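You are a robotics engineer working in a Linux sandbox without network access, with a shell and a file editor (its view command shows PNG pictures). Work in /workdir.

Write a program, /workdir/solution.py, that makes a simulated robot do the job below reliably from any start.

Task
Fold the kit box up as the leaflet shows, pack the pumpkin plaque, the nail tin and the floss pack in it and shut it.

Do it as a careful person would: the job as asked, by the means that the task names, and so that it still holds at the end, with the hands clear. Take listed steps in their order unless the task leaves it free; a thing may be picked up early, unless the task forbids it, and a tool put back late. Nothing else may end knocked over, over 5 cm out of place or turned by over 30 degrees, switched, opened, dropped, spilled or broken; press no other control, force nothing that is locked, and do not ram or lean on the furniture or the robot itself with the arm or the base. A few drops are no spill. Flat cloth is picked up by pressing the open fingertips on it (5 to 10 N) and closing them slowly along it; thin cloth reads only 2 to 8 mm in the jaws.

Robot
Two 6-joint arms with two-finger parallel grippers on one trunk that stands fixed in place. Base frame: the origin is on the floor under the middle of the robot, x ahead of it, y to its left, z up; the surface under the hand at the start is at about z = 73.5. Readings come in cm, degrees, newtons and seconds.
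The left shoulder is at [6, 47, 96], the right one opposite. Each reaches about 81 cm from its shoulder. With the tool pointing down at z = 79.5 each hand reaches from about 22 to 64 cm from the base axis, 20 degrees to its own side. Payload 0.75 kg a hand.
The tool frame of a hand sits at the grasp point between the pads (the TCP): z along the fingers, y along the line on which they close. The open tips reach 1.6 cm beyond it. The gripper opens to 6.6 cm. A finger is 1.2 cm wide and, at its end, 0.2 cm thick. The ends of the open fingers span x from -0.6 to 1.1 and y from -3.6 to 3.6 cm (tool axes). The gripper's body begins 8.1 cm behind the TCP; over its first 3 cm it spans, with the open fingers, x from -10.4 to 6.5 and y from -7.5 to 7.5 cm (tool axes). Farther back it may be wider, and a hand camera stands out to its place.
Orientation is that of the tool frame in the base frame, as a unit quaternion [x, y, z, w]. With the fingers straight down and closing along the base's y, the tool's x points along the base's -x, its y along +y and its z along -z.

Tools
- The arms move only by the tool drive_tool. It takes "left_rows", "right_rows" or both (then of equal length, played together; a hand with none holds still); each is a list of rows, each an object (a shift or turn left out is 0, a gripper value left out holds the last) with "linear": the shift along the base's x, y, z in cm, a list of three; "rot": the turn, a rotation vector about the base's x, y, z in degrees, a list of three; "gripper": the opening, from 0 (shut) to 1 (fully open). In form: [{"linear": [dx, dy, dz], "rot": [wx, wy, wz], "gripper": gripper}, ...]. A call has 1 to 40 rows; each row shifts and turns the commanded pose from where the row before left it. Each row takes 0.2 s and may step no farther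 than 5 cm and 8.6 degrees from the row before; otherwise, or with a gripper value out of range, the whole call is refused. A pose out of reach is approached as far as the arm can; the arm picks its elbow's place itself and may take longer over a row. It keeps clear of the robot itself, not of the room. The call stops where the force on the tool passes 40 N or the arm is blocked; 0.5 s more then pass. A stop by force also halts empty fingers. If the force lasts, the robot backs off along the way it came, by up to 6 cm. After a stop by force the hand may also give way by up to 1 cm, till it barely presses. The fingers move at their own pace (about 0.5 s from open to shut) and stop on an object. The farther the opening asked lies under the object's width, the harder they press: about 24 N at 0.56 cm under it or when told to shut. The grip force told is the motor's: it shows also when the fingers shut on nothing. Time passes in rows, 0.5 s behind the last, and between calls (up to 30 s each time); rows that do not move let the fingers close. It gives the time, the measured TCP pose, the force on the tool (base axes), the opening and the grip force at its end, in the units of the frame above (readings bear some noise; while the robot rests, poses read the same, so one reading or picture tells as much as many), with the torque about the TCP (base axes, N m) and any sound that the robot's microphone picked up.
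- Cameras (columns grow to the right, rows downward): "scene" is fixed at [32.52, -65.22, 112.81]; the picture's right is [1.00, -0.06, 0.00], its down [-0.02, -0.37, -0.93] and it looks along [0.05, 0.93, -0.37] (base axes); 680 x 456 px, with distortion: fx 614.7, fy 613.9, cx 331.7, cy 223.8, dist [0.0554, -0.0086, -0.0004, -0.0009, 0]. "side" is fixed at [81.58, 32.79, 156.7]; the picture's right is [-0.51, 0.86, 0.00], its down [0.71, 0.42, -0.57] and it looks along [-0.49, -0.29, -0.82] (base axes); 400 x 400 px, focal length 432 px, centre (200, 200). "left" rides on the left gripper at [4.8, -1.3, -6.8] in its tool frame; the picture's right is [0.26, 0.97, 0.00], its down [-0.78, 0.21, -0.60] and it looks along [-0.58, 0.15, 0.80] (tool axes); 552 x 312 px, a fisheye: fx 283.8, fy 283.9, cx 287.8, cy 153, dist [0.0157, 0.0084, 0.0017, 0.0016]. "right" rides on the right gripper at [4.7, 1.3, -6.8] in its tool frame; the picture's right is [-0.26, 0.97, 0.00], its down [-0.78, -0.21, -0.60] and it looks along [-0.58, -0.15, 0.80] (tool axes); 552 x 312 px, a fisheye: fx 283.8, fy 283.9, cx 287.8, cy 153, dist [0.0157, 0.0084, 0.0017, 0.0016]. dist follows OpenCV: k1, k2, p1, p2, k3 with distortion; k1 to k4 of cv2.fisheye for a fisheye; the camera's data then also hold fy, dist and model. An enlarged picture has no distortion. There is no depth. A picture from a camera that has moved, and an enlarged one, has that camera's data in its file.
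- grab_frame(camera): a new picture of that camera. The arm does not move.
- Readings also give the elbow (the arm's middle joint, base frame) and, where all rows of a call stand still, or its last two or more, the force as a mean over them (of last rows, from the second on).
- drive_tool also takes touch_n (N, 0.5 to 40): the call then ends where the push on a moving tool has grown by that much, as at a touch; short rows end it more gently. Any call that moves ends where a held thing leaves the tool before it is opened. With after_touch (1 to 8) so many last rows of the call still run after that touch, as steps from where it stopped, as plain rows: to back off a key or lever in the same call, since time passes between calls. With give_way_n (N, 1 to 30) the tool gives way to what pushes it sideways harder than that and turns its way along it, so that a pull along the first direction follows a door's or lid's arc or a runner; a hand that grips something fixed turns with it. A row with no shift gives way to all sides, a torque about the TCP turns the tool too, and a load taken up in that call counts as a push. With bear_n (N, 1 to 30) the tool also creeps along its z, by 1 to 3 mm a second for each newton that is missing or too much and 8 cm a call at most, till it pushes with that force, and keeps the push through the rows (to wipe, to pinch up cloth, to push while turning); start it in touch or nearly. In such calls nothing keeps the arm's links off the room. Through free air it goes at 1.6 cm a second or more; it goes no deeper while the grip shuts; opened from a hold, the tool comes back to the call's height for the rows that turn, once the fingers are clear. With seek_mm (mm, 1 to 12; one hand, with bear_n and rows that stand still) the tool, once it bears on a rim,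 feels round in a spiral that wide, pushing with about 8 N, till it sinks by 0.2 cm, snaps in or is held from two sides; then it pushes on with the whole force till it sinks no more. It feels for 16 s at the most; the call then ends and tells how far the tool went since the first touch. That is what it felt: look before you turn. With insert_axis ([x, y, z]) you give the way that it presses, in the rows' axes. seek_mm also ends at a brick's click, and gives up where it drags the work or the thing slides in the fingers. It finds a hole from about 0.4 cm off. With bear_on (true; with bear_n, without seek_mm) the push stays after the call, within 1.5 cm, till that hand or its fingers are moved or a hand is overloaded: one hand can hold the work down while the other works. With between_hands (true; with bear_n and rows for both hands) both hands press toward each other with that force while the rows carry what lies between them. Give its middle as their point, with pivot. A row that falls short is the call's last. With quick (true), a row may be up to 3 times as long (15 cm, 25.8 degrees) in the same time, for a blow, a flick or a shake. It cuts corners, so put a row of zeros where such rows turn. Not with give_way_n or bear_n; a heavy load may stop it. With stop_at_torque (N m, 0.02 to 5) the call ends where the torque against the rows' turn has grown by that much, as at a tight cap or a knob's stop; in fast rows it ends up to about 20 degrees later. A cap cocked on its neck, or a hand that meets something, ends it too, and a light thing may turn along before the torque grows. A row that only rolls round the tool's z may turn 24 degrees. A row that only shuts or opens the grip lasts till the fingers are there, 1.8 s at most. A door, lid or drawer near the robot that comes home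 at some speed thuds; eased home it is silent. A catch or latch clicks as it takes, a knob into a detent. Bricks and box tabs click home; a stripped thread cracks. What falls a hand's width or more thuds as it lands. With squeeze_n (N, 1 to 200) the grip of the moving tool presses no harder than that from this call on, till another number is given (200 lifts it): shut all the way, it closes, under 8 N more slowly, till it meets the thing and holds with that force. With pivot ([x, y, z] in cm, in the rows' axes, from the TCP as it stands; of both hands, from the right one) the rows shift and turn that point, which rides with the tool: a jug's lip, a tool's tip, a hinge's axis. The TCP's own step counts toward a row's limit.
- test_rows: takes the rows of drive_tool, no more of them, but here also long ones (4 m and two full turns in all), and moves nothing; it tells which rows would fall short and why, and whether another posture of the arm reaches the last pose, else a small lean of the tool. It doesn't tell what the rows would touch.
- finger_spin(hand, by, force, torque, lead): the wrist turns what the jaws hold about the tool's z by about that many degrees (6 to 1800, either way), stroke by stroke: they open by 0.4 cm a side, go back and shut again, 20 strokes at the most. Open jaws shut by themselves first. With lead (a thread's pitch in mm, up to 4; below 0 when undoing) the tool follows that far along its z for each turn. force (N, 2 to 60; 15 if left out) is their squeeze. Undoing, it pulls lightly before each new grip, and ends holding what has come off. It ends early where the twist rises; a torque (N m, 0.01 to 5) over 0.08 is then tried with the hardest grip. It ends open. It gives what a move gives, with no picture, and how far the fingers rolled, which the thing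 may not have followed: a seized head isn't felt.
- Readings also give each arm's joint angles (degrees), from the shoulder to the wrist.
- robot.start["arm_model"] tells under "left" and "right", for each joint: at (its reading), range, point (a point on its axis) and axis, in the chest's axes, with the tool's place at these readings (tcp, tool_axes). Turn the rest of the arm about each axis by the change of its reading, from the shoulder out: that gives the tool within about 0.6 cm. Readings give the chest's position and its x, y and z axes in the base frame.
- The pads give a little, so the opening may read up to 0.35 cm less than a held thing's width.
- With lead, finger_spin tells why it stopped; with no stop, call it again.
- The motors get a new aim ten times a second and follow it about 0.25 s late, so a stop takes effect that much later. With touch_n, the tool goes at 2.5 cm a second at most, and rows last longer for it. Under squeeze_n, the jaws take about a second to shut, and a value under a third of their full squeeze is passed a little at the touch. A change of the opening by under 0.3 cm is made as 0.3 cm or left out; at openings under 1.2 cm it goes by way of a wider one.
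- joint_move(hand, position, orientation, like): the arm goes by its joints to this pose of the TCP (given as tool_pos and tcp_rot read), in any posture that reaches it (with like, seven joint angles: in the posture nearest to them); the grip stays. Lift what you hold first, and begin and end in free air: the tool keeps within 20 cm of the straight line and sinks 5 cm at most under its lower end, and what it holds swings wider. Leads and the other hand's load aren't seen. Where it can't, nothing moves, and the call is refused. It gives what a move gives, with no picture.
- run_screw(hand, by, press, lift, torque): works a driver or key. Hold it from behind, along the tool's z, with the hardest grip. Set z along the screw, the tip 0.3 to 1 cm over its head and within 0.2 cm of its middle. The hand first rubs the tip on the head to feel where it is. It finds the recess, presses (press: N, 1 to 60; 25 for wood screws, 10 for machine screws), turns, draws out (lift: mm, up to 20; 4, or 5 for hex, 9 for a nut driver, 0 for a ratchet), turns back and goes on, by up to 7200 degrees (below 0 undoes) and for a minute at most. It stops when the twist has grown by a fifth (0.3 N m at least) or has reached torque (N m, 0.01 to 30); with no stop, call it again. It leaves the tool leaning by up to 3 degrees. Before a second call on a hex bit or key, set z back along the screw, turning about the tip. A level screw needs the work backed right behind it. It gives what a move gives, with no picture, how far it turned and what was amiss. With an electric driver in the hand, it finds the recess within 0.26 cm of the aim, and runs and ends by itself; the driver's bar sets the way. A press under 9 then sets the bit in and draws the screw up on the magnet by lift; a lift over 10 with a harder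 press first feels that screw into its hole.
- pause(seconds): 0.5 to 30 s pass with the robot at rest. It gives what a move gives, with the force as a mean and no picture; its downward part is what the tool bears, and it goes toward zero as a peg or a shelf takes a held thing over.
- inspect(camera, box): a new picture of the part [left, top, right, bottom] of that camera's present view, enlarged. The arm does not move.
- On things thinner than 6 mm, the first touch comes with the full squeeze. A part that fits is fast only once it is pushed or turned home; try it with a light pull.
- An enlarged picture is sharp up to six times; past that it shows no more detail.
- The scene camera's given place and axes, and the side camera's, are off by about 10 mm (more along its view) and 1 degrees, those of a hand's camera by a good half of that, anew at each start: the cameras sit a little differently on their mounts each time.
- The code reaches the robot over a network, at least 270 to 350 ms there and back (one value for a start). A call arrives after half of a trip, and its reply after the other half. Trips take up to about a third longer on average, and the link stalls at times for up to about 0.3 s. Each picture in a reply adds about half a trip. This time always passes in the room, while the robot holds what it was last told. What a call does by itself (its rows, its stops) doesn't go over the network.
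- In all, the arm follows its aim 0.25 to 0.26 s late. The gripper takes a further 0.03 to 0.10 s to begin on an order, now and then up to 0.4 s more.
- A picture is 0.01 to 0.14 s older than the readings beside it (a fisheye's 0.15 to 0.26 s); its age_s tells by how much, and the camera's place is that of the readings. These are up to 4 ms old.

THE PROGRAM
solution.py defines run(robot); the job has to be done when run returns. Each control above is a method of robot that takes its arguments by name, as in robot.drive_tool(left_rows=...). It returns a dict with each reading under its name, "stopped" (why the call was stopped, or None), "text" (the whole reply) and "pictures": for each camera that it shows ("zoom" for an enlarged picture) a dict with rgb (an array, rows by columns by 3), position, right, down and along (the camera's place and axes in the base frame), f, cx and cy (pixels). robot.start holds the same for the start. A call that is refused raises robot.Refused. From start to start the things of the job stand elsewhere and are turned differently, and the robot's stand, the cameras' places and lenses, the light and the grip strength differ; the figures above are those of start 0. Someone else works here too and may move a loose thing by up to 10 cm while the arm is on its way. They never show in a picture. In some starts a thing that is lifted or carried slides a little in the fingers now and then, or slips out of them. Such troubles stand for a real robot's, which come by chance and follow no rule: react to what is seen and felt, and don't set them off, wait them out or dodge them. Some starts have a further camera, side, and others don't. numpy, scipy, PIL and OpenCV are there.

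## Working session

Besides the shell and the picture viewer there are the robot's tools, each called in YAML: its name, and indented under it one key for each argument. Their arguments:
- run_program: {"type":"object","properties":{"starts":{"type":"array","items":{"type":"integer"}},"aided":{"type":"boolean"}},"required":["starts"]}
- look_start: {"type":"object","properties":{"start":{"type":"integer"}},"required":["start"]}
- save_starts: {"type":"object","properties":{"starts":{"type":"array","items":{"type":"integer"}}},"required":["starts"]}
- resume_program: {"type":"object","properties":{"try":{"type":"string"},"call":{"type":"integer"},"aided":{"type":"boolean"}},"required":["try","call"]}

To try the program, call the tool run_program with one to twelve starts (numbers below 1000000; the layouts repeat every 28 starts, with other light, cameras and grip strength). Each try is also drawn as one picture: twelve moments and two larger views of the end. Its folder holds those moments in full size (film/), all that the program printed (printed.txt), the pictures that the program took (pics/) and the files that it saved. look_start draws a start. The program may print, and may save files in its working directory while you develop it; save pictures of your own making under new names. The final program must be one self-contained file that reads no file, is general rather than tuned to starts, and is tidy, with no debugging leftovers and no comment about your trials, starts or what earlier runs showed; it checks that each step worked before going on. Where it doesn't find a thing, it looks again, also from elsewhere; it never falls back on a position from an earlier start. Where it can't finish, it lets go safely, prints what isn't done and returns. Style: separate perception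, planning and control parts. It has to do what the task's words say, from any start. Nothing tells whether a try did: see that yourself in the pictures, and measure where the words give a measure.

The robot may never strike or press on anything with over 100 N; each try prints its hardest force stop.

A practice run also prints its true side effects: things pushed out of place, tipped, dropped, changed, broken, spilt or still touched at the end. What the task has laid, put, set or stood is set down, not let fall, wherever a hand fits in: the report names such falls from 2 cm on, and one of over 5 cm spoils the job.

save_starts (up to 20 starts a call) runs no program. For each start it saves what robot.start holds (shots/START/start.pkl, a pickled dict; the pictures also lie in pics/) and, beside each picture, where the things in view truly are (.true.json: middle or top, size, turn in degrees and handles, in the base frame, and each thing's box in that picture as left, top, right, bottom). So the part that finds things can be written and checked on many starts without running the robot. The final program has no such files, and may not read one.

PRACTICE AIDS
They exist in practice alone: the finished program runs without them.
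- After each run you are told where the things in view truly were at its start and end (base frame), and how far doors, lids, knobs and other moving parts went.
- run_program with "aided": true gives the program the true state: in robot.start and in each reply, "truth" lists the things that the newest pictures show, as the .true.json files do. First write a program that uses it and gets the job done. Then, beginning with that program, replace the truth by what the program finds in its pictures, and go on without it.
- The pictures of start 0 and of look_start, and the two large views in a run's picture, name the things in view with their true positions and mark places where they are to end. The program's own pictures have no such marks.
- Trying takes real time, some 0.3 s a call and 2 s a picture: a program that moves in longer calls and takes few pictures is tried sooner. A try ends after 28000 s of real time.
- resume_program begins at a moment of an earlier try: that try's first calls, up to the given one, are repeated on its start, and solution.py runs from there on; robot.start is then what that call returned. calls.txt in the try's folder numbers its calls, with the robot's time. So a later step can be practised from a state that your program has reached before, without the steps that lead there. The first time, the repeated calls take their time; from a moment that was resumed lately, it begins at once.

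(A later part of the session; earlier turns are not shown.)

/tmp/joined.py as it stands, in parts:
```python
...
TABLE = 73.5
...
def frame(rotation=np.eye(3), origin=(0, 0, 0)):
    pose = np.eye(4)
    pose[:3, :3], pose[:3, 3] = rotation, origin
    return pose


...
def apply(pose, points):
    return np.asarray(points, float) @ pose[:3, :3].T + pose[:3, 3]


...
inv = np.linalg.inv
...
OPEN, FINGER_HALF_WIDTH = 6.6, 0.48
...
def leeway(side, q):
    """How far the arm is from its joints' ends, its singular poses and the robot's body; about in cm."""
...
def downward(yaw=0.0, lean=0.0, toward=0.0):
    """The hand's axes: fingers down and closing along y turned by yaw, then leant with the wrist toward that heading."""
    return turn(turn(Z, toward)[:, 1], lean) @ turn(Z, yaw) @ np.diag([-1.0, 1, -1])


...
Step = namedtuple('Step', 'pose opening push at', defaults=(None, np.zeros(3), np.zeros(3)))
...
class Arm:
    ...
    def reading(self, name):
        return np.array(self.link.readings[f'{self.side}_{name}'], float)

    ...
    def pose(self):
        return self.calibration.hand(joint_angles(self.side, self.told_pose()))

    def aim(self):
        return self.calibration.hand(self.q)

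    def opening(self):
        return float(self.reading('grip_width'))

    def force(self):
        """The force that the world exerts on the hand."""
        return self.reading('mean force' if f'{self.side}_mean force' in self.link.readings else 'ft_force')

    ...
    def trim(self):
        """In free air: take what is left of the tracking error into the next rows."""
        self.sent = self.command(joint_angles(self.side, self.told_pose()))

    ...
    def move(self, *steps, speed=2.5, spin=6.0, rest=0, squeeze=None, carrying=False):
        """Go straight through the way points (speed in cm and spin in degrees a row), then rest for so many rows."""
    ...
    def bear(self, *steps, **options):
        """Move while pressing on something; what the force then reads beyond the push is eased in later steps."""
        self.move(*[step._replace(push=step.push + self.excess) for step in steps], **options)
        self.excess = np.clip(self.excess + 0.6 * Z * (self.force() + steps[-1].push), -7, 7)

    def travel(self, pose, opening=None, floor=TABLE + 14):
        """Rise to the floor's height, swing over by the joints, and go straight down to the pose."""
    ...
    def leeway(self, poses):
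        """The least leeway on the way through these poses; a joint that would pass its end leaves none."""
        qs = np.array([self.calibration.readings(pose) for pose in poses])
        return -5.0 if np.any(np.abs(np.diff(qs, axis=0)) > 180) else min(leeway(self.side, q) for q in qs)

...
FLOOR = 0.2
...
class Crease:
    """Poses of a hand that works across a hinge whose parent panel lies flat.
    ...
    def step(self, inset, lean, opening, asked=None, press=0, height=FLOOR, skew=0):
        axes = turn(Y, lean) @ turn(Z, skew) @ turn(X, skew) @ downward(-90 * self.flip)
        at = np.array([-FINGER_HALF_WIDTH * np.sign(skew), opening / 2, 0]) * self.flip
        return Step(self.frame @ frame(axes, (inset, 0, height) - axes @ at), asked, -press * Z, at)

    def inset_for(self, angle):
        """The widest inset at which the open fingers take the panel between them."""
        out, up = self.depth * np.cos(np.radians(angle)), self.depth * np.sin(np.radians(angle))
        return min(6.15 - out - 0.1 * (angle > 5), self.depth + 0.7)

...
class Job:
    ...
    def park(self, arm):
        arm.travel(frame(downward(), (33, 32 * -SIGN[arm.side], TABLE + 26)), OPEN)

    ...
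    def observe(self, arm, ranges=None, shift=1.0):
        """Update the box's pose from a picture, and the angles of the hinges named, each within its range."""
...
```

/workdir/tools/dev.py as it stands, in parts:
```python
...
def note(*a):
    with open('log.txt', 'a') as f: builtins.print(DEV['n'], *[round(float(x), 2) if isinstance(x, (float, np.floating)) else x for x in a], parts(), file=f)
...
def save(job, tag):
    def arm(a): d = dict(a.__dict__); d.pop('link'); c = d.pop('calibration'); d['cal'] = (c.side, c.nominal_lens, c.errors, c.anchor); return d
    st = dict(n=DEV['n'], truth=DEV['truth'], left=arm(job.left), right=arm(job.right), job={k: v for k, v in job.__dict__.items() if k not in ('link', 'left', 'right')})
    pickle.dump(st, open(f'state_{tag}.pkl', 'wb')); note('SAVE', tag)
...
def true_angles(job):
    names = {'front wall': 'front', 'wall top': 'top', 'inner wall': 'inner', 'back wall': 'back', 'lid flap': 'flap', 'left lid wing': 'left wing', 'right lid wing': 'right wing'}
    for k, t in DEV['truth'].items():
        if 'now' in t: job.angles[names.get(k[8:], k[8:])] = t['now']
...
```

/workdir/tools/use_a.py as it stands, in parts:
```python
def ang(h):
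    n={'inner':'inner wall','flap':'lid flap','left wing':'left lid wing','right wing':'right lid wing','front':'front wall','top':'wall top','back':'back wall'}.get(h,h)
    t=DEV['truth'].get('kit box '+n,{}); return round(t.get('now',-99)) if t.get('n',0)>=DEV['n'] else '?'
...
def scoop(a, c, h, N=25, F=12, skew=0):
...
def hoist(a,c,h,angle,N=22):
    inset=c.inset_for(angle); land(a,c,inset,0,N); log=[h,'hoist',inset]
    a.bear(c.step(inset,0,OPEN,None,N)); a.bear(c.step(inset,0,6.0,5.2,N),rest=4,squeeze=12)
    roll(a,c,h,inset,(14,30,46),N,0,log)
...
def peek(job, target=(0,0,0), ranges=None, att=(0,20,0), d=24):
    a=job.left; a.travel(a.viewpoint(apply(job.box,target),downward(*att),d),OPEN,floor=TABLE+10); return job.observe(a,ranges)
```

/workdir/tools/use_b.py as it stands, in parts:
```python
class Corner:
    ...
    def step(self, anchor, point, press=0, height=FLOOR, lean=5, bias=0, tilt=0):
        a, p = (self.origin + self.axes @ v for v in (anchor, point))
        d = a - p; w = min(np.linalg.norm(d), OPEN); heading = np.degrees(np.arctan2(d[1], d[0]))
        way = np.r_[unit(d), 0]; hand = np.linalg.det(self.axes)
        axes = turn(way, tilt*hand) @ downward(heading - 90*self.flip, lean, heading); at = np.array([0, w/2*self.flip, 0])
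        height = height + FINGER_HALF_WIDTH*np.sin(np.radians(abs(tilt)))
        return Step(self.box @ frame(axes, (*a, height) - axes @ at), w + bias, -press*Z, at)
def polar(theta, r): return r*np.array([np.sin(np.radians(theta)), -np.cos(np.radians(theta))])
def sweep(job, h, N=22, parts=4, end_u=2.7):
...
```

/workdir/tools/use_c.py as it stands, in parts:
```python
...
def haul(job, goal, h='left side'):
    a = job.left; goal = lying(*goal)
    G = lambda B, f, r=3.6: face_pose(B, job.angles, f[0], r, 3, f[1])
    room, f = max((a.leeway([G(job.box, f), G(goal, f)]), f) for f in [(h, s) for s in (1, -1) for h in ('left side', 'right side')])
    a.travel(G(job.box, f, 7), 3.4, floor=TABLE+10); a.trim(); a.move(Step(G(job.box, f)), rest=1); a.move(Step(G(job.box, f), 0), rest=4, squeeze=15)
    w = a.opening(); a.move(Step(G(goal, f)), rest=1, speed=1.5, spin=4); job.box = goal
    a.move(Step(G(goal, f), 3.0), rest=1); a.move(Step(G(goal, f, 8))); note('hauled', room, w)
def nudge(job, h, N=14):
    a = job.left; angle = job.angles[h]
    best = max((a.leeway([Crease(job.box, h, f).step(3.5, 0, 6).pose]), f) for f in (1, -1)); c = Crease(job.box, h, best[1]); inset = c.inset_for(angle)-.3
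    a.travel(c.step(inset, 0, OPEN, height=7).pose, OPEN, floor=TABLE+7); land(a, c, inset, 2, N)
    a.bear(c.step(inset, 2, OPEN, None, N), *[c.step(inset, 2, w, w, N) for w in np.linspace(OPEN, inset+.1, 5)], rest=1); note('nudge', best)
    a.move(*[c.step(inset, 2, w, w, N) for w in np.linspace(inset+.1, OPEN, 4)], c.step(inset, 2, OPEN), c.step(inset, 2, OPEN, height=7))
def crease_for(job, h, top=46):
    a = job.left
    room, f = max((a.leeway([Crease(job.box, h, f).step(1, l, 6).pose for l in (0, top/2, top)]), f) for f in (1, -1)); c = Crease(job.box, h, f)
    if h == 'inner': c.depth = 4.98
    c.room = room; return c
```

resume_program:
  try: "041_start16"
  call: 171
  aided: true

```text
start 16: the program ran to its end; ended at 439 s after 30 calls; force stops 0; side effects: none; picture: runs/053_start16/film.png
truly, at the start (base frame, cm): kit box middle [35.7, 11.0, 73.6], turned 5.0 degrees; pumpkin plaque middle [47.9, -13.1, 74.3], turned -20.0 degrees; kit box inside top [35.7, 11.2, 73.8], turned 5.0 degrees; nail tin middle [25.0, -16.9, 74.3], turned -88.0 degrees; floss pack middle [33.8, -16.2, 74.3], turned 161.0 degrees; kit box left side middle [25.4, 10.2, 73.6], turned to -0.0 degrees (shut 90.0, open 0.0); kit box front wall middle [36.5, 0.7, 73.6], turned to -0.0 degrees (shut 90.0, open 0.0); kit box back wall middle [34.8, 21.3, 73.6], turned to -0.0 degrees (shut 90.0, open 0.0); string pin middle [30.8, -23.6, 75.9], turned -90.0 degrees; kit box right side middle [46.0, 11.9, 73.6], turned to -0.0 degrees (shut 90.0, open 0.0); string pin middle [26.8, -23.6, 75.9], turned -90.0 degrees; kit box left front ear middle [26.3, -0.1, 73.6], turned to -0.0 degrees (shut 90.0, open 0.0); string pin middle [34.8, -23.6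, 75.9], turned -90.0 degrees; kit box wall top middle [36.8, -2.2, 73.6], turned to -0.0 degrees (shut 90.0, open 0.0); kit box left back ear middle [24.6, 20.4, 73.6], turned to 0.0 degrees (shut 90.0, open 0.0); string pin middle [38.8, -23.6, 75.9], turned -90.0 degrees
truly, at the end (base frame, cm): kit box middle [37.9, 15.1, 73.7], turned 10.0 degrees; pumpkin plaque middle [47.9, -13.1, 74.3], turned -20.0 degrees; kit box inside top [37.9, 15.3, 73.8], turned 10.0 degrees; nail tin middle [25.0, -16.9, 74.3], turned -88.0 degrees; floss pack middle [33.8, -16.2, 74.3], turned 161.0 degrees; kit box left side middle [30.1, 13.7, 76.3], turned to 84.1 degrees (shut 90.0, open 0.0); kit box right side middle [45.6, 16.5, 76.3], turned to 86.1 degrees (shut 90.0, open 0.0); kit box left front ear middle [31.5, 3.6, 76.2], turned to -7.9 degrees (shut 90.0, open 0.0); kit box left back ear middle [27.9, 23.7, 76.2], turned to -8.0 degrees (shut 90.0, open 0.0); kit box front wall middle [39.7, 5.0, 73.7], turned to 0.1 degrees (shut 90.0, open 0.0); kit box right front ear middle [47.9, 6.5, 76.3], turned to -9.1 degrees (shut 90.0, open 0.0); kit box back wall middle [36.1, 25.3, 73.7], turned to 0.0 degrees (shut 90.0, open 0.0); kit box wall top middle [40.3, 2.0, 73.7], turned to -0.0 degrees (shut 90.0, open 0.0); kit box right back ear middle [44.3, 26.7, 76.3], turned to -9.3 degrees (shut 90.0, open 0.0); kit box inner wall middle [40.8, -0.9, 73.7], turned to -0.0 degrees (shut 90.0, open 0.0); string pin middle [34.8, -28.4, 75.9], turned -90.0 degrees
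truly, parts that move: kit box left side turns from 90 (shut) to 0 (open) degrees: -0 at the start, -0 to 146.3 on the way, 84.1 at the end; kit box front wall turns from 90 (shut) to 0 (open) degrees: -0 at the start, -0 to 0.1 on the way, 0.1 at the end; kit box back wall turns from 90 (shut) to 0 (open) degrees: -0 at the start, -0 to 0.1 on the way, 0 at the end; kit box right side turns from 90 (shut) to 0 (open) degrees: -0 at the start, -0 to 148.4 on the way, 86.1 at the end; kit box left front ear turns from 90 (shut) to 0 (open) degrees: -0 at the start, -20.8 to -0 on the way, -7.9 at the end; kit box wall top turns from 90 (shut) to 0 (open) degrees: -0 at the start, -0 to -0 on the way, -0 at the end; kit box left back ear turns from 90 (shut) to 0 (open) degrees: 0 at the start, -21 to 0 on the way, -8 at the end; kit box right front ear turns from 90 (shut) to 0 (open) degrees: -0.8 at the start, -26.3 to -0.8 on the way, -9.1 at the end
```

```bash
cd /workdir && tools/lg
```

```text
== 053_start16
174 slid p [37.74 15.63 73.82] e [-0.3 0.1 0 ] [0.2 0.2 0.3] F [-9 3 16] w 6.59 0.0 [37.5,15.3 9 ls=71 rs=76]
177 seen [37.72 15.55 8.85] {} 0.88 245 [37.6,15.3 9 ls=71 rs=76]
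177 1 2.25 [37.6,15.3 9 ls=71 rs=76]
181 | 89 u3.9 w5.2 g0 N18 (86,14,5.6) [37.3,15.3 9 ls=89 rs=76]
182 | 104 u4.0 w4.8 g0 N19 (101,29,5.3) [37.3,15.3 9 ls=104 rs=76]
183 | 121 u3.9 w3.7 g0 N20 (116,36,4.3) [37.2,15.3 9 ls=121 rs=76]
184 | 137 u3.8 w2.8 g3 N20 (130,38,3.3) [37.2,15.3 9 ls=137 rs=76 lfe=-5 lbe=-5]
185 | 144 u3.6 w2.2 g8 N20 (145,36,2.6) [37.3,15.3 9 ls=144 rs=76 lfe=-14 lbe=-14]
186 | 146 u3.8 w1.7 g8 N23 (160,27,2.0) [37.7,15.2 9 ls=146 rs=76 lfe=-21 lbe=-21]
189 seen [38.24 15.54 10.11] {} 0.94 311 [38.2,15.3 10 ls=84 rs=76 lfe=-8 lbe=-8]
189 -1 5.03 [38.2,15.3 10 ls=84 rs=76 lfe=-8 lbe=-8]
193 | 98 u4.6 w5.4 g0 N17 (91,19,6.0) [38.5,15.2 10 ls=84 rs=98 lfe=-8 lbe=-8]
194 | 113 u4.6 w4.8 g0 N16 (105,31,5.4) [38.6,15.2 10 ls=84 rs=113 lfe=-8 lbe=-8]
195 | 132 u4.5 w3.6 g0 N21 (120,33,4.2) [38.6,15.2 10 ls=84 rs=132 lfe=-8 lbe=-8]
196 | 140 u4.4 w3.1 g3 N17 (134,33,3.5) [38.6,15.2 10 ls=84 rs=140 lfe=-8 lbe=-8 rbe=-10 rfe=-10]
197 | 145 u4.3 w2.5 g7 N18 (149,29,2.8) [38.5,15.2 10 ls=84 rs=145 lfe=-8 lbe=-8 rbe=-19 rfe=-19]
198 | 148 u4.0 w2.0 g6 N32 (163,19,2.3) [38.4,15.2 11 ls=84 rs=148 lfe=-8 lbe=-8 rbe=-26 rfe=-26]
201 seen [37.98 15.41 10.26] {} 0.93 313 [37.9,15.1 10 ls=84 rs=86 lfe=-8 lbe=-8 rbe=-9 rfe=-9]
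201 SAVE upright [37.9,15.1 10 ls=84 rs=86 lfe=-8 lbe=-8 rbe=-9 rfe=-9]
```

```bash
cd /workdir
cat > tools/use_d.py <<'E'
def pin(job, point, lean=30, N=25):
    a = job.left; p = np.r_[point, FLOOR+.1]
    G = lambda yaw, z=0: job.box @ frame(downward(yaw, lean, 90), p + z*Z)
    room, yaw = max((a.leeway([G(y)]), y) for y in (0, 180))
    a.travel(G(yaw, 1.5), 0.2, floor=TABLE+9); a.trim(); a.excess *= 0
    a.bear(Step(G(yaw)), Step(G(yaw), None, -N*.6*Z), speed=.6); a.bear(Step(G(yaw), None, -N*Z)); note('pin', room, a.force())
def unpin(job):
    a = job.left; p = a.aim(); a.move(Step(p), Step(frame(origin=2*Z)@p), Step(frame(origin=9*Z+job.box[:3,1]*3)@p))
def heading2(d): return np.array([-np.cos(np.radians(d)), np.sin(np.radians(d))])
def roll_step(c, front, top, inner, r, lean, w, fx=0, fz=0):
    way = front+top+inner; I = 5.31*heading2(front) + .68*heading2(front+top); E = I + 4.98*heading2(way)
    flank = max(way, 114+lean); tip = E - (4.98-r)*heading2(flank) + np.interp(way, (150, 230), (.35, .15))*heading2(flank-90)
    snug = (tip[0]+.15)/np.cos(np.radians(lean))
    if way > 160: w = snug + w
    s = c.step(tip[0], lean, w, w, height=tip[1]); return s._replace(push=c.frame[:3,:3]@(fx,0,fz))
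def between(keys, n):
    keys = np.array(keys, float); return [a+(b-a)*t for a,b in zip(keys,keys[1:]) for t in np.arange(1,n+1)/n]
def front_log(a, c):
    s = c.step(0,0,a.opening()); p = apply(inv(c.frame)@a.pose(), s.at); e = apply(inv(c.frame)@a.aim(), s.at); F = (c.frame[:3,:3].T@a.force()).round()
    return f"|{ang('front')},{ang('top')},{ang('inner')} s{ang('left side')},{ang('right side')} e{ang('left front ear')},{ang('right front ear')} p{p[::2].round(1)} d{(p-e)[::2].round(1)} F{F[::2]} w{a.opening():.1f} g{a.reading('grip_force'):.0f}"
def raise_front(job):
    a = job.right; i0 = job.angles['inner']+job.angles.get('top',0)
    W = [(0,0,i0-12,3.4,-30,.2),(0,0,i0,3.4,-30,.2),(8,4,i0+9,3.4,-30,.2),(25,8,42,3.4,-30,.2),(45,10,44,3.4,-30,.2),(65,12,46,3.4,-30,.2),(82,12,48,3.2,-30,.2),(92,12,48,3,-30,.2)]
    room, f = max((a.leeway([roll_step(Crease(job.box,'front',f), *w).pose for w in W]), f) for f in (1,-1)); note('room', room, f)
    c = Crease(job.box,'front',f); S = lambda w: roll_step(c, *w); first = S(W[1]); first = first._replace(pose=frame(origin=-job.box[:3,1]*1.2)@first.pose)
    a.travel(frame(origin=4*Z)@first.pose, .2); a.move(first, rest=1); a.trim()
    for part in (W[1:5], W[5:7], W[7:]):
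        a.move(*map(S,part), speed=.8, rest=1); note(front_log(a,c))
    a.move(S((65,12,46,3.4,-30,.2)), S((40,0,30,3.4,-30,.2)), speed=1.2); a.move(Step(frame(origin=7*Z)@a.aim())); note(front_log(a,c))
def roll_front(job):
    a = job.right; f0 = job.angles['front']; i0 = job.angles['inner']
    K = [(f0-14,0,i0,3.4,-30,5.5,0,0),(f0,0,i0,3.4,-30,5.5,0,0),(68,8,i0+12,3.4,-30,5.5,3,0),(82,10,54,3.4,-30,5.5,5,-2),(87,12,60.9,3.4,-30,5.5,5,-3)]
    L = [(87,12,61.1,3.4,-30,1.9,5,-3),(90,13,72,3.7,-25,0,3,-6),(91,13,91,3.9,-18,-.1,0,-8),(91,14,110,4,-10,-.2,0,-8),(91,16,128,4,-4,-.3,0,-7),(90,40,125,4,0,-.4,0,-5),(90,70,110,4,0,-.5,0,-3)]
    room, f = max((a.leeway([roll_step(Crease(job.box,'front',f), *w).pose for w in K+L]), f) for f in (1,-1)); note('room', room, f)
    c = Crease(job.box,'front',f); S = lambda w: roll_step(c, *w)
    a.travel(frame(origin=2*Z)@S(K[0]).pose, 5.5); a.move(S(K[0]), rest=1); a.trim()
    for w in K[2:]: a.move(S(w), speed=.8, rest=1); note(front_log(a,c))
    for k in range(len(L)-1):
        a.move(*map(S,between(L[k:k+2],4)), rest=1); note(front_log(a,c))
        if k==1: unpin(job)
    last = S(L[-1]); a.move(last._replace(opening=0), rest=4); note(front_log(a,c))
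    for N in (10,20,30): a.move(last._replace(opening=0, push=-N*Z), rest=2); note(front_log(a,c))
    a.move(last._replace(opening=0)); a.move(last._replace(opening=2.5), rest=2); note(front_log(a,c))
    a.move(Step(frame(origin=9*Z)@a.aim())); note(front_log(a,c))
E
cat > tools/e.py <<'E'
def experiment(job):
    a=job.left; true_angles(job); haul(job,(38,15.5,8)); peek(job)
    for h in('left back ear','right back ear','left front ear','right front ear'):
        for k in range(3):
            if job.angles.get(h,0)>60: break
            sweep(job,h,parts=2); true_angles(job)
            a.move(Step(frame(origin=7*Z)@a.aim()),rest=1); f=job.observe(a); true_angles(job); assert f.share>.6
    peek(job); save(job,'ears'); haul(job,(36,20,-5)); f=peek(job); true_angles(job)
    for h in('left side','right side'): nudge(job,h); true_angles(job); peek(job)
    h='inner'; c=crease_for(job,h)
    a.travel(c.step(2,15,OPEN,height=11).pose,OPEN,floor=TABLE+10); job.observe(a)
    for k in range(2):
        c=crease_for(job,h); angle=job.angles.get(h,0)+job.angles.get('top',0)
        a.move(Step(c.step(c.inset_for(angle),0,OPEN,height=7).pose))
        if angle<3: scoop(a,c,h)
        else: hoist(a,c,h,angle)
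        true_angles(job); a.move(Step(c.step(2,15,OPEN,height=11).pose),rest=1); job.observe(a); true_angles(job)
    save(job,'lift')
    pin(job,(0,1)); raise_front(job); job.park(job.right); unpin(job); true_angles(job); peek(job); true_angles(job)
    haul(job,(31.5,11,-10)); peek(job); true_angles(job); save(job,'raised')
    pin(job,(0,2),35); roll_front(job); true_angles(job); job.park(job.right); peek(job); save(job,'front')
E
python3 tools/mk.py 053 upright
```

```text
/workdir/runs/053_start16/state_upright.pkl call 201
```

resume_program:
  try: "053_start16"
  call: 201
  aided: true

```text
start 16: the program ran to its end; ended at 828 s after 172 calls; force stops 1, the hardest at 47 N; side effects: kit right front ear is still touched; picture: runs/054_start16/film.png
truly, at the start (base frame, cm): kit box middle [35.7, 11.0, 73.6], turned 5.0 degrees; pumpkin plaque middle [47.9, -13.1, 74.3], turned -20.0 degrees; kit box inside top [35.7, 11.2, 73.8], turned 5.0 degrees; nail tin middle [25.0, -16.9, 74.3], turned -88.0 degrees; floss pack middle [33.8, -16.2, 74.3], turned 161.0 degrees; kit box left side middle [25.4, 10.2, 73.6], turned to -0.0 degrees (shut 90.0, open 0.0); kit box front wall middle [36.5, 0.7, 73.6], turned to -0.0 degrees (shut 90.0, open 0.0); kit box back wall middle [34.8, 21.3, 73.6], turned to -0.0 degrees (shut 90.0, open 0.0); string pin middle [30.8, -23.6, 75.9], turned -90.0 degrees; kit box right side middle [46.0, 11.9, 73.6], turned to -0.0 degrees (shut 90.0, open 0.0); string pin middle [26.8, -23.6, 75.9], turned -90.0 degrees; kit box left front ear middle [26.3, -0.1, 73.6], turned to -0.0 degrees (shut 90.0, open 0.0); string pin middle [34.8, -23.6, 75.9], turned -90.0 degrees; kit box wall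 top middle [36.8, -2.2, 73.6], turned to -0.0 degrees (shut 90.0, open 0.0); kit box left back ear middle [24.6, 20.4, 73.6], turned to 0.0 degrees (shut 90.0, open 0.0); string pin middle [38.8, -23.6, 75.9], turned -90.0 degrees
truly, at the end (base frame, cm): kit box middle [36.1, 19.7, 73.7], turned -4.0 degrees; pumpkin plaque middle [47.9, -13.1, 74.3], turned -20.0 degrees; kit box inside top [36.1, 19.9, 73.8], turned -4.0 degrees; nail tin middle [25.0, -16.9, 74.3], turned -88.0 degrees; floss pack middle [33.8, -16.2, 74.3], turned 161.0 degrees; kit box wall top middle [35.2, 6.4, 73.7], turned to 0.1 degrees (shut 90.0, open 0.0); kit box inner wall middle [35.0, 3.5, 74.0], turned to 7.0 degrees (shut 90.0, open 0.0); kit box front wall middle [35.4, 9.4, 73.7], turned to 0.1 degrees (shut 90.0, open 0.0); kit box left front ear middle [30.2, 11.4, 76.5], turned to 61.9 degrees (shut 90.0, open 0.0); kit box right front ear middle [40.3, 12.2, 76.3], turned to 93.7 degrees (shut 90.0, open 0.0); kit box left side middle [28.2, 20.2, 76.3], turned to 84.7 degrees (shut 90.0, open 0.0); kit box right side middle [43.7, 19.2, 76.3], turned to 90.9 degrees (shut 90.0, open 0.0); kit box right back ear middle [41.4, 27.4, 76.3], turned to 75.8 degrees (shut 90.0, open 0.0); kit box left back ear middle [31.4, 28.7, 76.5], turned to 63.5 degrees (shut 90.0, open 0.0); kit box back wall middle [36.8, 30.0, 73.7], turned to -0.0 degrees (shut 90.0, open 0.0); string pin middle [34.8, -28.4, 75.9], turned -90.0 degrees
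truly, parts that move: kit box left side turns from 90 (shut) to 0 (open) degrees: -0 at the start, -0 to 146.3 on the way, 84.7 at the end; kit box front wall turns from 90 (shut) to 0 (open) degrees: -0 at the start, -0.1 to 0.2 on the way, 0.1 at the end; kit box back wall turns from 90 (shut) to 0 (open) degrees: -0 at the start, -0.4 to 0.1 on the way, -0 at the end; kit box right side turns from 90 (shut) to 0 (open) degrees: -0 at the start, -0 to 148.4 on the way, 90.9 at the end; kit box left front ear turns from 90 (shut) to 0 (open) degrees: -0 at the start, -20.8 to 144.8 on the way, 61.9 at the end; kit box wall top turns from 90 (shut) to 0 (open) degrees: -0 at the start, -1.3 to 14.6 on the way, 0.1 at the end; kit box left back ear turns from 90 (shut) to 0 (open) degrees: 0 at the start, -21 to 141.3 on the way, 63.5 at the end; kit box right front ear turns from 90 (shut) to 0 (open) degrees: -0.8 at the start, -26.3 to 144.3 on the way, 93.7 at the end
```

```bash
cd /workdir && tools/lg 1 seen | sed -E '/^[0-9]+ \|/s/\[[^]]*=.*$//'
```

```text
== 054_start16
207 hauled 6.58 0.21 [38.2,15.2 9 ls=84 rs=86 lfe=-8 lbe=-8 rbe=-9 rfe=-9]
215 left back ear 1 5.46 -8 84 | [1.5 -4.9] 17 91 w3.8/3.8 g0 | [4.6 -4.3] 46 91 w0.6/0.7 g0 [37.5,15.3 9 ls=91 rs=86 lfe=-8 lbe=46 rbe=-9 rfe=-9?]
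225 left back ear -1 6.71 21 84 | [3.7 -3.6] 45 88 w3.8/3.9 g0 | [6.2 -1.6] 73 88 w0.6/0.8 g0 [37.9,15.5 10 ls=88 rs=86 lfe=-8 lbe=73 rbe=-9 rfe=-9?]
235 left back ear 1 7.24 37 85 | [4.3 -0.7] 113 91 w3.6/3.4 g0 | [2.8 2.8] 141 80 w6.0/6.0 g0 [38.8,14.9 14 ls=80 rs=86 lfe=-8 lbe=141 rbe=-9 rfe=-9]
245 right back ear -1 7.23 -9 85 | [1.4 -5 ] 19 92 w4.0/3.9 g0 | [4.6 -4.5] 48 92 w0.8/0.8 g0 [39.4,14.7 14 ls=73 rs=92 lfe=-8? lbe=76 rbe=48 rfe=-9]
255 right back ear -1 7.91 22 86 | [3.9 -3.6] 48 91 w4.0/4.0 g0 | [6.3 -1.4] 77 91 w0.8/0.9 g0 [38.9,14.5 13 ls=73 rs=91 lfe=-8? lbe=75 rbe=77 rfe=-9]
265 right back ear -1 5.41 39 86 | [4.3 -0.5] 111 91 w3.6/3.5 g0 | [2.7 2.9] 144 81 w6.0/6.1 g0 [38.1,13.7 9 ls=73 rs=81 lfe=-8 lbe=64 rbe=144 rfe=-9]
275 left front ear 1 3.72 -8 69 | [0.9 -4.3] 16 89 w3.1/3.1 g0 | [3.1 -4.2] 40 89 w1.0/1.0 g0 [37.8,13.4 8 ls=89 rs=77 lfe=40 lbe=63 rbe=76 rfe=-9]
285 left front ear 1 4.15 18 85 | [3.6 -3.8] 46 89 w3.9/3.9 g0 | [6.1 -1.8] 77 89 w0.7/0.8 g0 [38.1,13.2 9 ls=89 rs=77 lfe=77 lbe=64 rbe=76 rfe=-9]
295 left front ear 1 3.62 39 85 | [4.3 -0.5] 108 85 w3.4/3.5 g0 | [2.7 2.9] 145 75 w6.0/6.0 g0 [38.8,13.4 8 ls=75 rs=77 lfe=145 lbe=64 rbe=76 rfe=-9]
305 right front ear 1 1.17 -9 77 | [0.8 -4.5] 13 92 w3.6/3.7 g0 | [3.8 -4.4] 43 92 w0.7/0.9 g0 [39.0,13.7 8 ls=73 rs=92 lfe=76 lbe=64 rbe=76 rfe=43]
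315 right front ear 1 2.94 20 86 | [3.7 -3.7] 48 92 w4.0/4.0 g0 | [6.3 -1.7] 75 92 w0.8/0.9 g0 [38.6,13.4 9 ls=73 rs=92 lfe=76 lbe=64 rbe=76 rfe=75]
325 right front ear -1 3.09 37 87 | [4.3 -0.7] 111 88 w3.5/3.5 g0 | [2.8 2.8] 144 79 w6.0/6.1 g0 [37.2,13.0 20 ls=73 rs=79 lfe=63 lbe=64 rbe=76 rfe=144]
331 SAVE ears [37.1,13.4 20 ls=71 rs=72 lfe=62 lbe=64 rbe=76 rfe=76]
337 hauled 5.12 0.22 [36.0,19.4 -4 ls=71 rs=75 lfe=62 lbe=64 rbe=76 rfe=76]
343 nudge ((2.870588659339633), -1) [35.5,19.5 -4 ls=85 rs=75 lfe=62 lbe=64 rbe=76 rfe=76]
350 nudge ((7.00755458699731), 1) [36.5,19.3 -2 ls=85 rs=88 lfe=62 lbe=64 rbe=76 rfe=76]
373 FAIL Trouble('the left hand fell short: stopped in row 5 (left hand): the force on the tool passed its limit at 47 N (the readings are from after the stop); the commanded pose is now the measured one') [('experiment', 1023), (
```

```bash
cd /workdir
cat > tools/e.py <<'E'
def experiment(job):
    a=job.left; true_angles(job); haul(job,(36,20,-5)); peek(job)
    h='inner'; c=crease_for(job,h)
    a.travel(c.step(2,15,OPEN,height=11).pose,OPEN,floor=TABLE+10); job.observe(a)
    for k in range(2):
        c=crease_for(job,h); angle=job.angles.get(h,0)+job.angles.get('top',0)
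        a.move(Step(c.step(c.inset_for(angle),0,OPEN,height=7).pose))
        if angle<3: scoop(a,c,h)
        else: hoist(a,c,h,angle)
        true_angles(job); a.move(Step(c.step(2,15,OPEN,height=11).pose),rest=1); job.observe(a); true_angles(job)
    save(job,'lift')
    for h in('left back ear','right back ear','left front ear','right front ear'):
        for k in range(3):
            if job.angles.get(h,0)>60: break
            sweep(job,h,parts=2); true_angles(job)
            a.move(Step(frame(origin=7*Z)@a.aim()),rest=1); f=job.observe(a); true_angles(job); assert f.share>.6
    peek(job); save(job,'ears'); haul(job,(36,19,-5)); f=peek(job); true_angles(job)
    for h in('left side','right side'): nudge(job,h); true_angles(job); peek(job)
    save(job,'ready')
    pin(job,(0,1)); raise_front(job); job.park(job.right); unpin(job); true_angles(job); peek(job); true_angles(job)
    haul(job,(31.5,11,-10)); peek(job); true_angles(job); save(job,'raised')
    pin(job,(0,2),35); roll_front(job); true_angles(job); job.park(job.right); peek(job); save(job,'front')
E
python3 tools/mk.py 053 upright
```

```text
/workdir/runs/053_start16/state_upright.pkl call 201
```

resume_program:
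  try: "053_start16"
  call: 201
  aided: true

```text
start 16: the program ran to its end; ended at 963 s after 228 calls; force stops 1, the hardest at 41 N; side effects: kit front is still touched; kit inner is still touched; picture: runs/055_start16/film.png
truly, at the start (base frame, cm): kit box middle [35.7, 11.0, 73.6], turned 5.0 degrees; pumpkin plaque middle [47.9, -13.1, 74.3], turned -20.0 degrees; kit box inside top [35.7, 11.2, 73.8], turned 5.0 degrees; nail tin middle [25.0, -16.9, 74.3], turned -88.0 degrees; floss pack middle [33.8, -16.2, 74.3], turned 161.0 degrees; kit box left side middle [25.4, 10.2, 73.6], turned to -0.0 degrees (shut 90.0, open 0.0); kit box front wall middle [36.5, 0.7, 73.6], turned to -0.0 degrees (shut 90.0, open 0.0); kit box back wall middle [34.8, 21.3, 73.6], turned to -0.0 degrees (shut 90.0, open 0.0); string pin middle [30.8, -23.6, 75.9], turned -90.0 degrees; kit box right side middle [46.0, 11.9, 73.6], turned to -0.0 degrees (shut 90.0, open 0.0); string pin middle [26.8, -23.6, 75.9], turned -90.0 degrees; kit box left front ear middle [26.3, -0.1, 73.6], turned to -0.0 degrees (shut 90.0, open 0.0); string pin middle [34.8, -23.6, 75.9], turned -90.0 degrees; kit box wall top middle [36.8, -2.2, 73.6], turned to -0.0 degrees (shut 90.0, open 0.0); kit box left back ear middle [24.6, 20.4, 73.6], turned to 0.0 degrees (shut 90.0, open 0.0); string pin middle [38.8, -23.6, 75.9], turned -90.0 degrees
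truly, at the end (base frame, cm): kit box middle [31.8, 11.7, 73.7], turned -10.0 degrees; pumpkin plaque middle [47.9, -13.1, 74.3], turned -20.0 degrees; kit box inside top [31.8, 11.9, 73.8], turned -10.0 degrees; nail tin middle [25.0, -16.9, 74.3], turned -88.0 degrees; floss pack middle [33.8, -16.2, 74.3], turned 161.0 degrees; kit box wall top middle [30.5, 4.4, 79.2], turned to 34.4 degrees (shut 90.0, open 0.0); kit box inner wall middle [30.7, 5.5, 77.0], turned to 125.3 degrees (shut 90.0, open 0.0); kit box front wall middle [30.5, 4.2, 76.3], turned to 90.4 degrees (shut 90.0, open 0.0); kit box right front ear middle [35.3, 3.6, 76.5], turned to 89.9 degrees (shut 90.0, open 0.0); kit box left front ear middle [25.7, 5.4, 76.5], turned to 89.9 degrees (shut 90.0, open 0.0); kit box right back ear middle [38.1, 18.8, 76.5], turned to 75.1 degrees (shut 90.0, open 0.0); kit box left back ear middle [28.2, 21.3, 76.4], turned to 60.0 degrees (shut 90.0, open 0.0); kit box right side middle [39.5, 10.3, 76.3], turned to 86.7 degrees (shut 90.0, open 0.0); kit box left side middle [24.1, 13.1, 76.3], turned to 86.7 degrees (shut 90.0, open 0.0); kit box back wall middle [33.6, 21.9, 73.7], turned to 0.0 degrees (shut 90.0, open 0.0); kit box lid middle [35.3, 31.5, 73.7], turned to -0.0 degrees (shut 90.0, open 0.0)
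truly, parts that move: kit box left side turns from 90 (shut) to 0 (open) degrees: -0 at the start, -0 to 91 on the way, 86.7 at the end; kit box front wall turns from 90 (shut) to 0 (open) degrees: -0 at the start, -0.3 to 92.4 on the way, 90.4 at the end; kit box back wall turns from 90 (shut) to 0 (open) degrees: -0 at the start, -0.1 to 0.1 on the way, 0 at the end; kit box right side turns from 90 (shut) to 0 (open) degrees: -0 at the start, -0 to 91.9 on the way, 86.7 at the end; kit box left front ear turns from 90 (shut) to 0 (open) degrees: -0 at the start, -7.9 to 139.8 on the way, 89.9 at the end; kit box wall top turns from 90 (shut) to 0 (open) degrees: -0 at the start, -1.4 to 34.4 on the way, 34.4 at the end; kit box left back ear turns from 90 (shut) to 0 (open) degrees: 0 at the start, -8 to 138.8 on the way, 60 at the end; kit box right front ear turns from 90 (shut) to 0 (open) degrees: -9.1 at the start, -9.2 to 143.2 on the way, 89.9 at the end
```

```bash
cd /workdir && tools/lg 1 'seen\| ear ' | sed -E '/^[0-9]+ \|/s/\[[^]]*=.*$//'
```

```text
== 055_start16
207 hauled 6.67 0.21 [36.1,19.3 -4 ls=84 rs=86 lfe=-8 lbe=-8 rbe=-9 rfe=-9]
229 inner scoop | 4+4 u1.1 w6.1 g10 N22 | 9+9 u1.1 w6.1 g10 N25 | 16+15 u1.2 w6.0 g9 N26 | 27+14 u0.8 w5.6 g6 N16 | 48+3 u0.7 w5.1 g12 N24 [0 0 -7] [36.0,19.6 -4 ls=84 rs=86 lfe=-8 wt=3 lbe=-8? rbe=-9 rfe=-9 iw=48]
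241 inner hoist 1.42 | 37+3 u1.6 w5.9 g10 N21 | 51+7 u1.3 w5.3 g5 N22 | 66+6 u1.0 w4.6 g3 N21 [0 0 -4.12] [36.1,21.0 -4 ls=84 rs=86 lfe=-8 wt=6 lbe=-8? rbe=-9 rfe=-9 iw=66]
244 SAVE lift [36.0,21.5 -4 ls=84 rs=86 lfe=-8 lbe=-8? rbe=-9? rfe=-9 iw=32]
366 SAVE ears [36.2,21.4 -11 ls=76 rs=76 lfe=59 lbe=60 rbe=75 rfe=76 iw=31]
372 hauled 5.83 0.22 [36.1,18.9 -5 ls=76 rs=78 lfe=59 lbe=60 rbe=75 rfe=76 iw=31]
378 nudge ((3.049444668551389), -1) [35.6,19.0 -5 ls=90 rs=78 lfe=59 lbe=60 rbe=75 rfe=76 iw=31]
385 nudge ((6.891095909081942), 1) [36.4,18.9 -5 ls=85 rs=92 lfe=59 lbe=60 rbe=75 rfe=76 iw=31]
388 SAVE ready [35.8,19.0 -5 ls=85 rs=87 lfe=59 lbe=60 rbe=75 rfe=76 iw=31]
391 pin 5.77 [1 -1 23.8] [35.8,19.0 -5 ls=85 rs=87 lfe=59 lbe=60 rbe=75 rfe=76 iw=31]
391 room 2.3 -1 [35.8,19.0 -5 ls=85 rs=87 lfe=59 lbe=60 rbe=75 rfe=76 iw=31]
394 |36,9,57 s74,83 e66,77 p[-4.1 7.5] d[-0.1 -0.2] F[-7 2] w0.1 g0 
395 |71,10,60 s74,79 e83,85 p[1.4 8.4] d[-0.2 0.2] F[-7 1] w0.1 g0 
396 |80,10,60 s74,79 e86,87 p[2.7 8.1] d[-0.1 0.4] F[-8 2] w0.1 g0 
398 |38,1,33 s74,79 e74,76 p[-6.4 13.6] d[0.1 -0.3] F[-0 -2] w0.1 g0 
408 hauled 5.43 0.22 [31.4,10.7 -10 ls=74 fw=38 rs=82 lfe=74 lbe=60 rbe=75 rfe=76 iw=33]
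410 SAVE raised [31.4,10.7 -10 ls=74 fw=38 rs=82 lfe=74 lbe=60 rbe=75 rfe=76 iw=33]
413 pin 5.73 [2.3 -0.7 23.8] [31.4,10.7 -10 ls=74 fw=38 rs=82 lfe=74 lbe=60 rbe=75 rfe=76 iw=33]
413 room 1.63 1 [31.4,10.7 -10 ls=74 fw=38 rs=82 lfe=74 lbe=60 rbe=75 rfe=76 iw=33]
416 |71,4,40 s74,78 e83,85 p[-0.5 9 ] d[0.2 0.3] F[-4 -0] w5.5 g0 
417 |87,5,44 s74,78 e88,89 p[2.3 8.5] d[0.4 0.4] F[-4 2] w5.5 g0 
418 |91,7,51 s74,78 e94,91 p[3.2 7.9] d[0.3 0.4] F[-4 2] w5.5 g0 
419 |92,10,65 s76,78 e98,100 p[3.9 6.8] d[0.1 0.2] F[-5 6] w4.3 g0 
420 |92,12,74 s77,78 e99,101 p[4 6.1] d[0 0.9] F[-15 19] w4.3 g0 
422 |92,10,85 s80,80 e99,100 p[4.3 5.6] d[0.6 1.8] F[-9 20] w3.8 g6 
423 |91,-1,103 s81,81 e95,96 p[4.2 5.3] d[1 2.5] F[-9 22] w3.4 g30 
424 |90,9,120 s84,84 e90,90 p[3 4.7] d[1.1 2.7] F[-9 23] w1.9 g29 
425 |90,11,122 s84,84 e90,90 p[2.8 4.7] d[1.4 3.1] F[-2 20] w1.7 g23 
426 |90,11,124 s85,85 e90,90 p[2.7 4.7] d[1.3 3.1] F[-3 21] w1.6 g20 
427 |90,14,127 s86,86 e90,90 p[2.6 4.6] d[1.3 3.1] F[-6 28] w1.4 g33 
428 |90,24,127 s86,86 e90,90 p[2.4 4.4] d[1.2 2.9] F[-7 34] w1.3 g33 
429 FAIL Trouble('the right hand fell short: stopped in row 2 (right hand): the force on the tool passed its limit at 41 N (the readings are from after the stop); the commanded pose is now the measured one') [('experiment', 1030),
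```

```bash
cd /workdir
sed -i 's/w = min(np.linalg.norm(d), OPEN);/w = min(np.linalg.norm(d)\/np.cos(np.radians(lean)), OPEN);/' tools/use_b.py
cat >> tools/use_b.py <<'E'
def tuck(job, h, N=22):
    a = job.left; side = h.split()[0]+' side'; t0 = job.angles[h]; n = polar(t0+90, 1)
    start = polar(t0, 4.2) - .8*n; anchor = np.array([6.3, min(3.2, start[1]+np.sqrt(6.5**2-(6.3-start[0])**2))])
    way = [(start, 2)] + [(polar(t, np.interp(t, (t0, 170), (4.2, 3.7))), np.interp(t, (t0, 110, 160), (3, 8, 22))) for t in np.linspace(t0-4, 172, 19)]
    room, flip = max((a.leeway([Corner(job.box, h, f).step(anchor, p, lean=l).pose for p, l in way]), f) for f in (1, -1)); c = Corner(job.box, h, flip)
    S = lambda i, **k: c.step(anchor, way[i][0], lean=way[i][1], **k)
    a.travel(S(0, height=7).pose, OPEN, floor=TABLE+7); a.trim(); a.move(S(0, height=1.2), rest=1); a.trim(); a.excess *= 0
    a.bear(S(0), S(0, press=N*.5), speed=.6); a.bear(S(0, press=N)); log = [h, c.flip, room, ang(h), ang(side)]
    for part in np.array_split(np.arange(1, len(way)), 4):
        a.bear(*[S(i, press=N) for i in part], rest=1); log += ['|', ang(h), ang(side), f'w{a.opening():.1f}/{S(part[-1]).opening:.1f}']
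    note(*log); a.excess *= 0
    a.move(*[S(i, press=14) for i in list(range(len(way)-1, 1, -2))+[1]], S(1)); a.move(S(1, height=7))
E
cat >> tools/use_d.py <<'E'
def roll_front(job):
    a = job.right; f0 = job.angles['front']; i0 = job.angles['inner']
    K = [(f0-14,0,i0,3.4,-30,5.5,0,0),(f0,0,i0,3.4,-30,5.5,0,0),(68,4,i0+8,3.4,-30,5.5,3,0),(84,6,46,3.4,-30,5.5,4,0),(88,9,60,3.3,-30,5.5,4,-2)]
    def D(c, x, z, lean, fz, slack=0):
        w = (x+.15)/np.cos(np.radians(lean))+slack; return c.step(x, lean, w, w, fz, height=z)
    L = [(3.4,7.1,-28,4,1.4),(3.6,6,-22,7,0),(3.6,4.6,-14,9,0),(3.5,3,-6,9,0),(3.4,1.6,-2,8,0),(2.2,1.4,0,4,-.2),(1,1.4,2,0,-.3)]
    room, f = max((a.leeway([roll_step(Crease(job.box,'front',f), *w).pose for w in K]+[D(Crease(job.box,'front',f), *w).pose for w in L]), f) for f in (1,-1)); note('room', room, f)
    c = Crease(job.box,'front',f); S = lambda w: roll_step(c, *w)
    a.travel(frame(origin=2*Z)@S(K[0]).pose, 5.5); a.move(S(K[0]), rest=1); a.trim()
    a.move(*map(S,K[1:]), D(c,*L[0]), speed=.8, rest=1); note(front_log(a,c))
    for k in range(len(L)-1):
        a.move(*[D(c,*w) for w in between(L[k:k+2],4)], rest=1); note(front_log(a,c))
    last = D(c,*L[-1]); a.move(last._replace(opening=0), rest=4); note(front_log(a,c)); save(job,'pinched')
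    for N in (8,16,24): a.move(last._replace(opening=0, push=-N*Z), rest=2); note(front_log(a,c))
    a.move(last._replace(opening=0)); a.move(last._replace(opening=2.5), rest=2); note(front_log(a,c))
    a.move(Step(frame(origin=9*Z)@a.aim())); note(front_log(a,c))
E
cat > tools/e.py <<'E'
def experiment(job):
    a=job.left; true_angles(job); haul(job,(37,17,0)); peek(job); true_angles(job)
    for h in('left front ear','right front ear'): tuck(job,h); peek(job); true_angles(job)
    haul(job,(36,19,-5)); f=peek(job); true_angles(job)
    for h in('left side','right side'): nudge(job,h); true_angles(job); peek(job)
    save(job,'ready')
    pin(job,(0,1)); raise_front(job); job.park(job.right); unpin(job); true_angles(job); peek(job); true_angles(job)
    haul(job,(31.5,10.5,-10)); peek(job); true_angles(job); save(job,'raised')
    pin(job,(0,3),38); roll_front(job); true_angles(job); job.park(job.right); unpin(job); peek(job); save(job,'front')
E
python3 tools/mk.py 055 ears
```

```text
/workdir/runs/055_start16/state_ears.pkl call 366
```

resume_program:
  try: "055_start16"
  call: 366
  aided: true

```text
start 16: the program ran to its end; ended at 1060 s after 99 calls; force stops 0; side effects: none; picture: runs/056_start16/film.png
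truly, at the start (base frame, cm): kit box middle [35.7, 11.0, 73.6], turned 5.0 degrees; pumpkin plaque middle [47.9, -13.1, 74.3], turned -20.0 degrees; kit box inside top [35.7, 11.2, 73.8], turned 5.0 degrees; nail tin middle [25.0, -16.9, 74.3], turned -88.0 degrees; floss pack middle [33.8, -16.2, 74.3], turned 161.0 degrees; kit box left side middle [25.4, 10.2, 73.6], turned to -0.0 degrees (shut 90.0, open 0.0); kit box front wall middle [36.5, 0.7, 73.6], turned to -0.0 degrees (shut 90.0, open 0.0); kit box back wall middle [34.8, 21.3, 73.6], turned to -0.0 degrees (shut 90.0, open 0.0); string pin middle [30.8, -23.6, 75.9], turned -90.0 degrees; kit box right side middle [46.0, 11.9, 73.6], turned to -0.0 degrees (shut 90.0, open 0.0); string pin middle [26.8, -23.6, 75.9], turned -90.0 degrees; kit box left front ear middle [26.3, -0.1, 73.6], turned to -0.0 degrees (shut 90.0, open 0.0); string pin middle [34.8, -23.6, 75.9], turned -90.0 degrees; kit box wall top middle [36.8, -2.2, 73.6], turned to -0.0 degrees (shut 90.0, open 0.0); kit box left back ear middle [24.6, 20.4, 73.6], turned to 0.0 degrees (shut 90.0, open 0.0); string pin middle [38.8, -23.6, 75.9], turned -90.0 degrees
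truly, at the end (base frame, cm): kit box middle [31.9, 10.2, 73.7], turned -10.0 degrees; pumpkin plaque middle [47.9, -13.1, 74.3], turned -20.0 degrees; kit box inside top [31.9, 10.3, 73.8], turned -10.0 degrees; nail tin middle [25.0, -16.9, 74.3], turned -88.0 degrees; floss pack middle [33.8, -16.2, 74.3], turned 161.0 degrees; kit box inner wall middle [30.4, 1.8, 79.4], turned to 73.9 degrees (shut 90.0, open 0.0); kit box left front ear middle [25.7, 3.8, 76.5], turned to 89.2 degrees (shut 90.0, open 0.0); kit box left side middle [24.2, 11.6, 76.3], turned to 85.0 degrees (shut 90.0, open 0.0); kit box wall top middle [30.0, -0.6, 78.2], turned to 34.1 degrees (shut 90.0, open 0.0); kit box front wall middle [30.3, 1.0, 75.8], turned to 52.1 degrees (shut 90.0, open 0.0); kit box right front ear middle [35.4, 2.1, 76.5], turned to 89.6 degrees (shut 90.0, open 0.0); kit box right side middle [39.6, 8.8, 76.3], turned to 86.8 degrees (shut 90.0, open 0.0); kit box left back ear middle [28.2, 19.8, 76.5], turned to 60.0 degrees (shut 90.0, open 0.0); kit box right back ear middle [38.5, 17.7, 76.4], turned to 65.1 degrees (shut 90.0, open 0.0); kit box back wall middle [33.7, 20.3, 73.7], turned to 0.0 degrees (shut 90.0, open 0.0); string pin middle [34.8, -28.4, 75.9], turned -90.0 degrees
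truly, parts that move: kit box left side turns from 90 (shut) to 0 (open) degrees: -0 at the start, -0 to 91 on the way, 85 at the end; kit box front wall turns from 90 (shut) to 0 (open) degrees: -0 at the start, -0.3 to 90.6 on the way, 52.1 at the end; kit box back wall turns from 90 (shut) to 0 (open) degrees: -0 at the start, -0.4 to 0.1 on the way, 0 at the end; kit box right side turns from 90 (shut) to 0 (open) degrees: -0 at the start, -0 to 91.5 on the way, 86.8 at the end; kit box left front ear turns from 90 (shut) to 0 (open) degrees: -0 at the start, -7.9 to 170.2 on the way, 89.2 at the end; kit box wall top turns from 90 (shut) to 0 (open) degrees: -0 at the start, -0.1 to 60.5 on the way, 34.1 at the end; kit box left back ear turns from 90 (shut) to 0 (open) degrees: 0 at the start, -8 to 138.8 on the way, 60 at the end; kit box right front ear turns from 90 (shut) to 0 (open) degrees: -9.1 at the start, -9.2 to 162.9 on the way, 89.6 at the end
```

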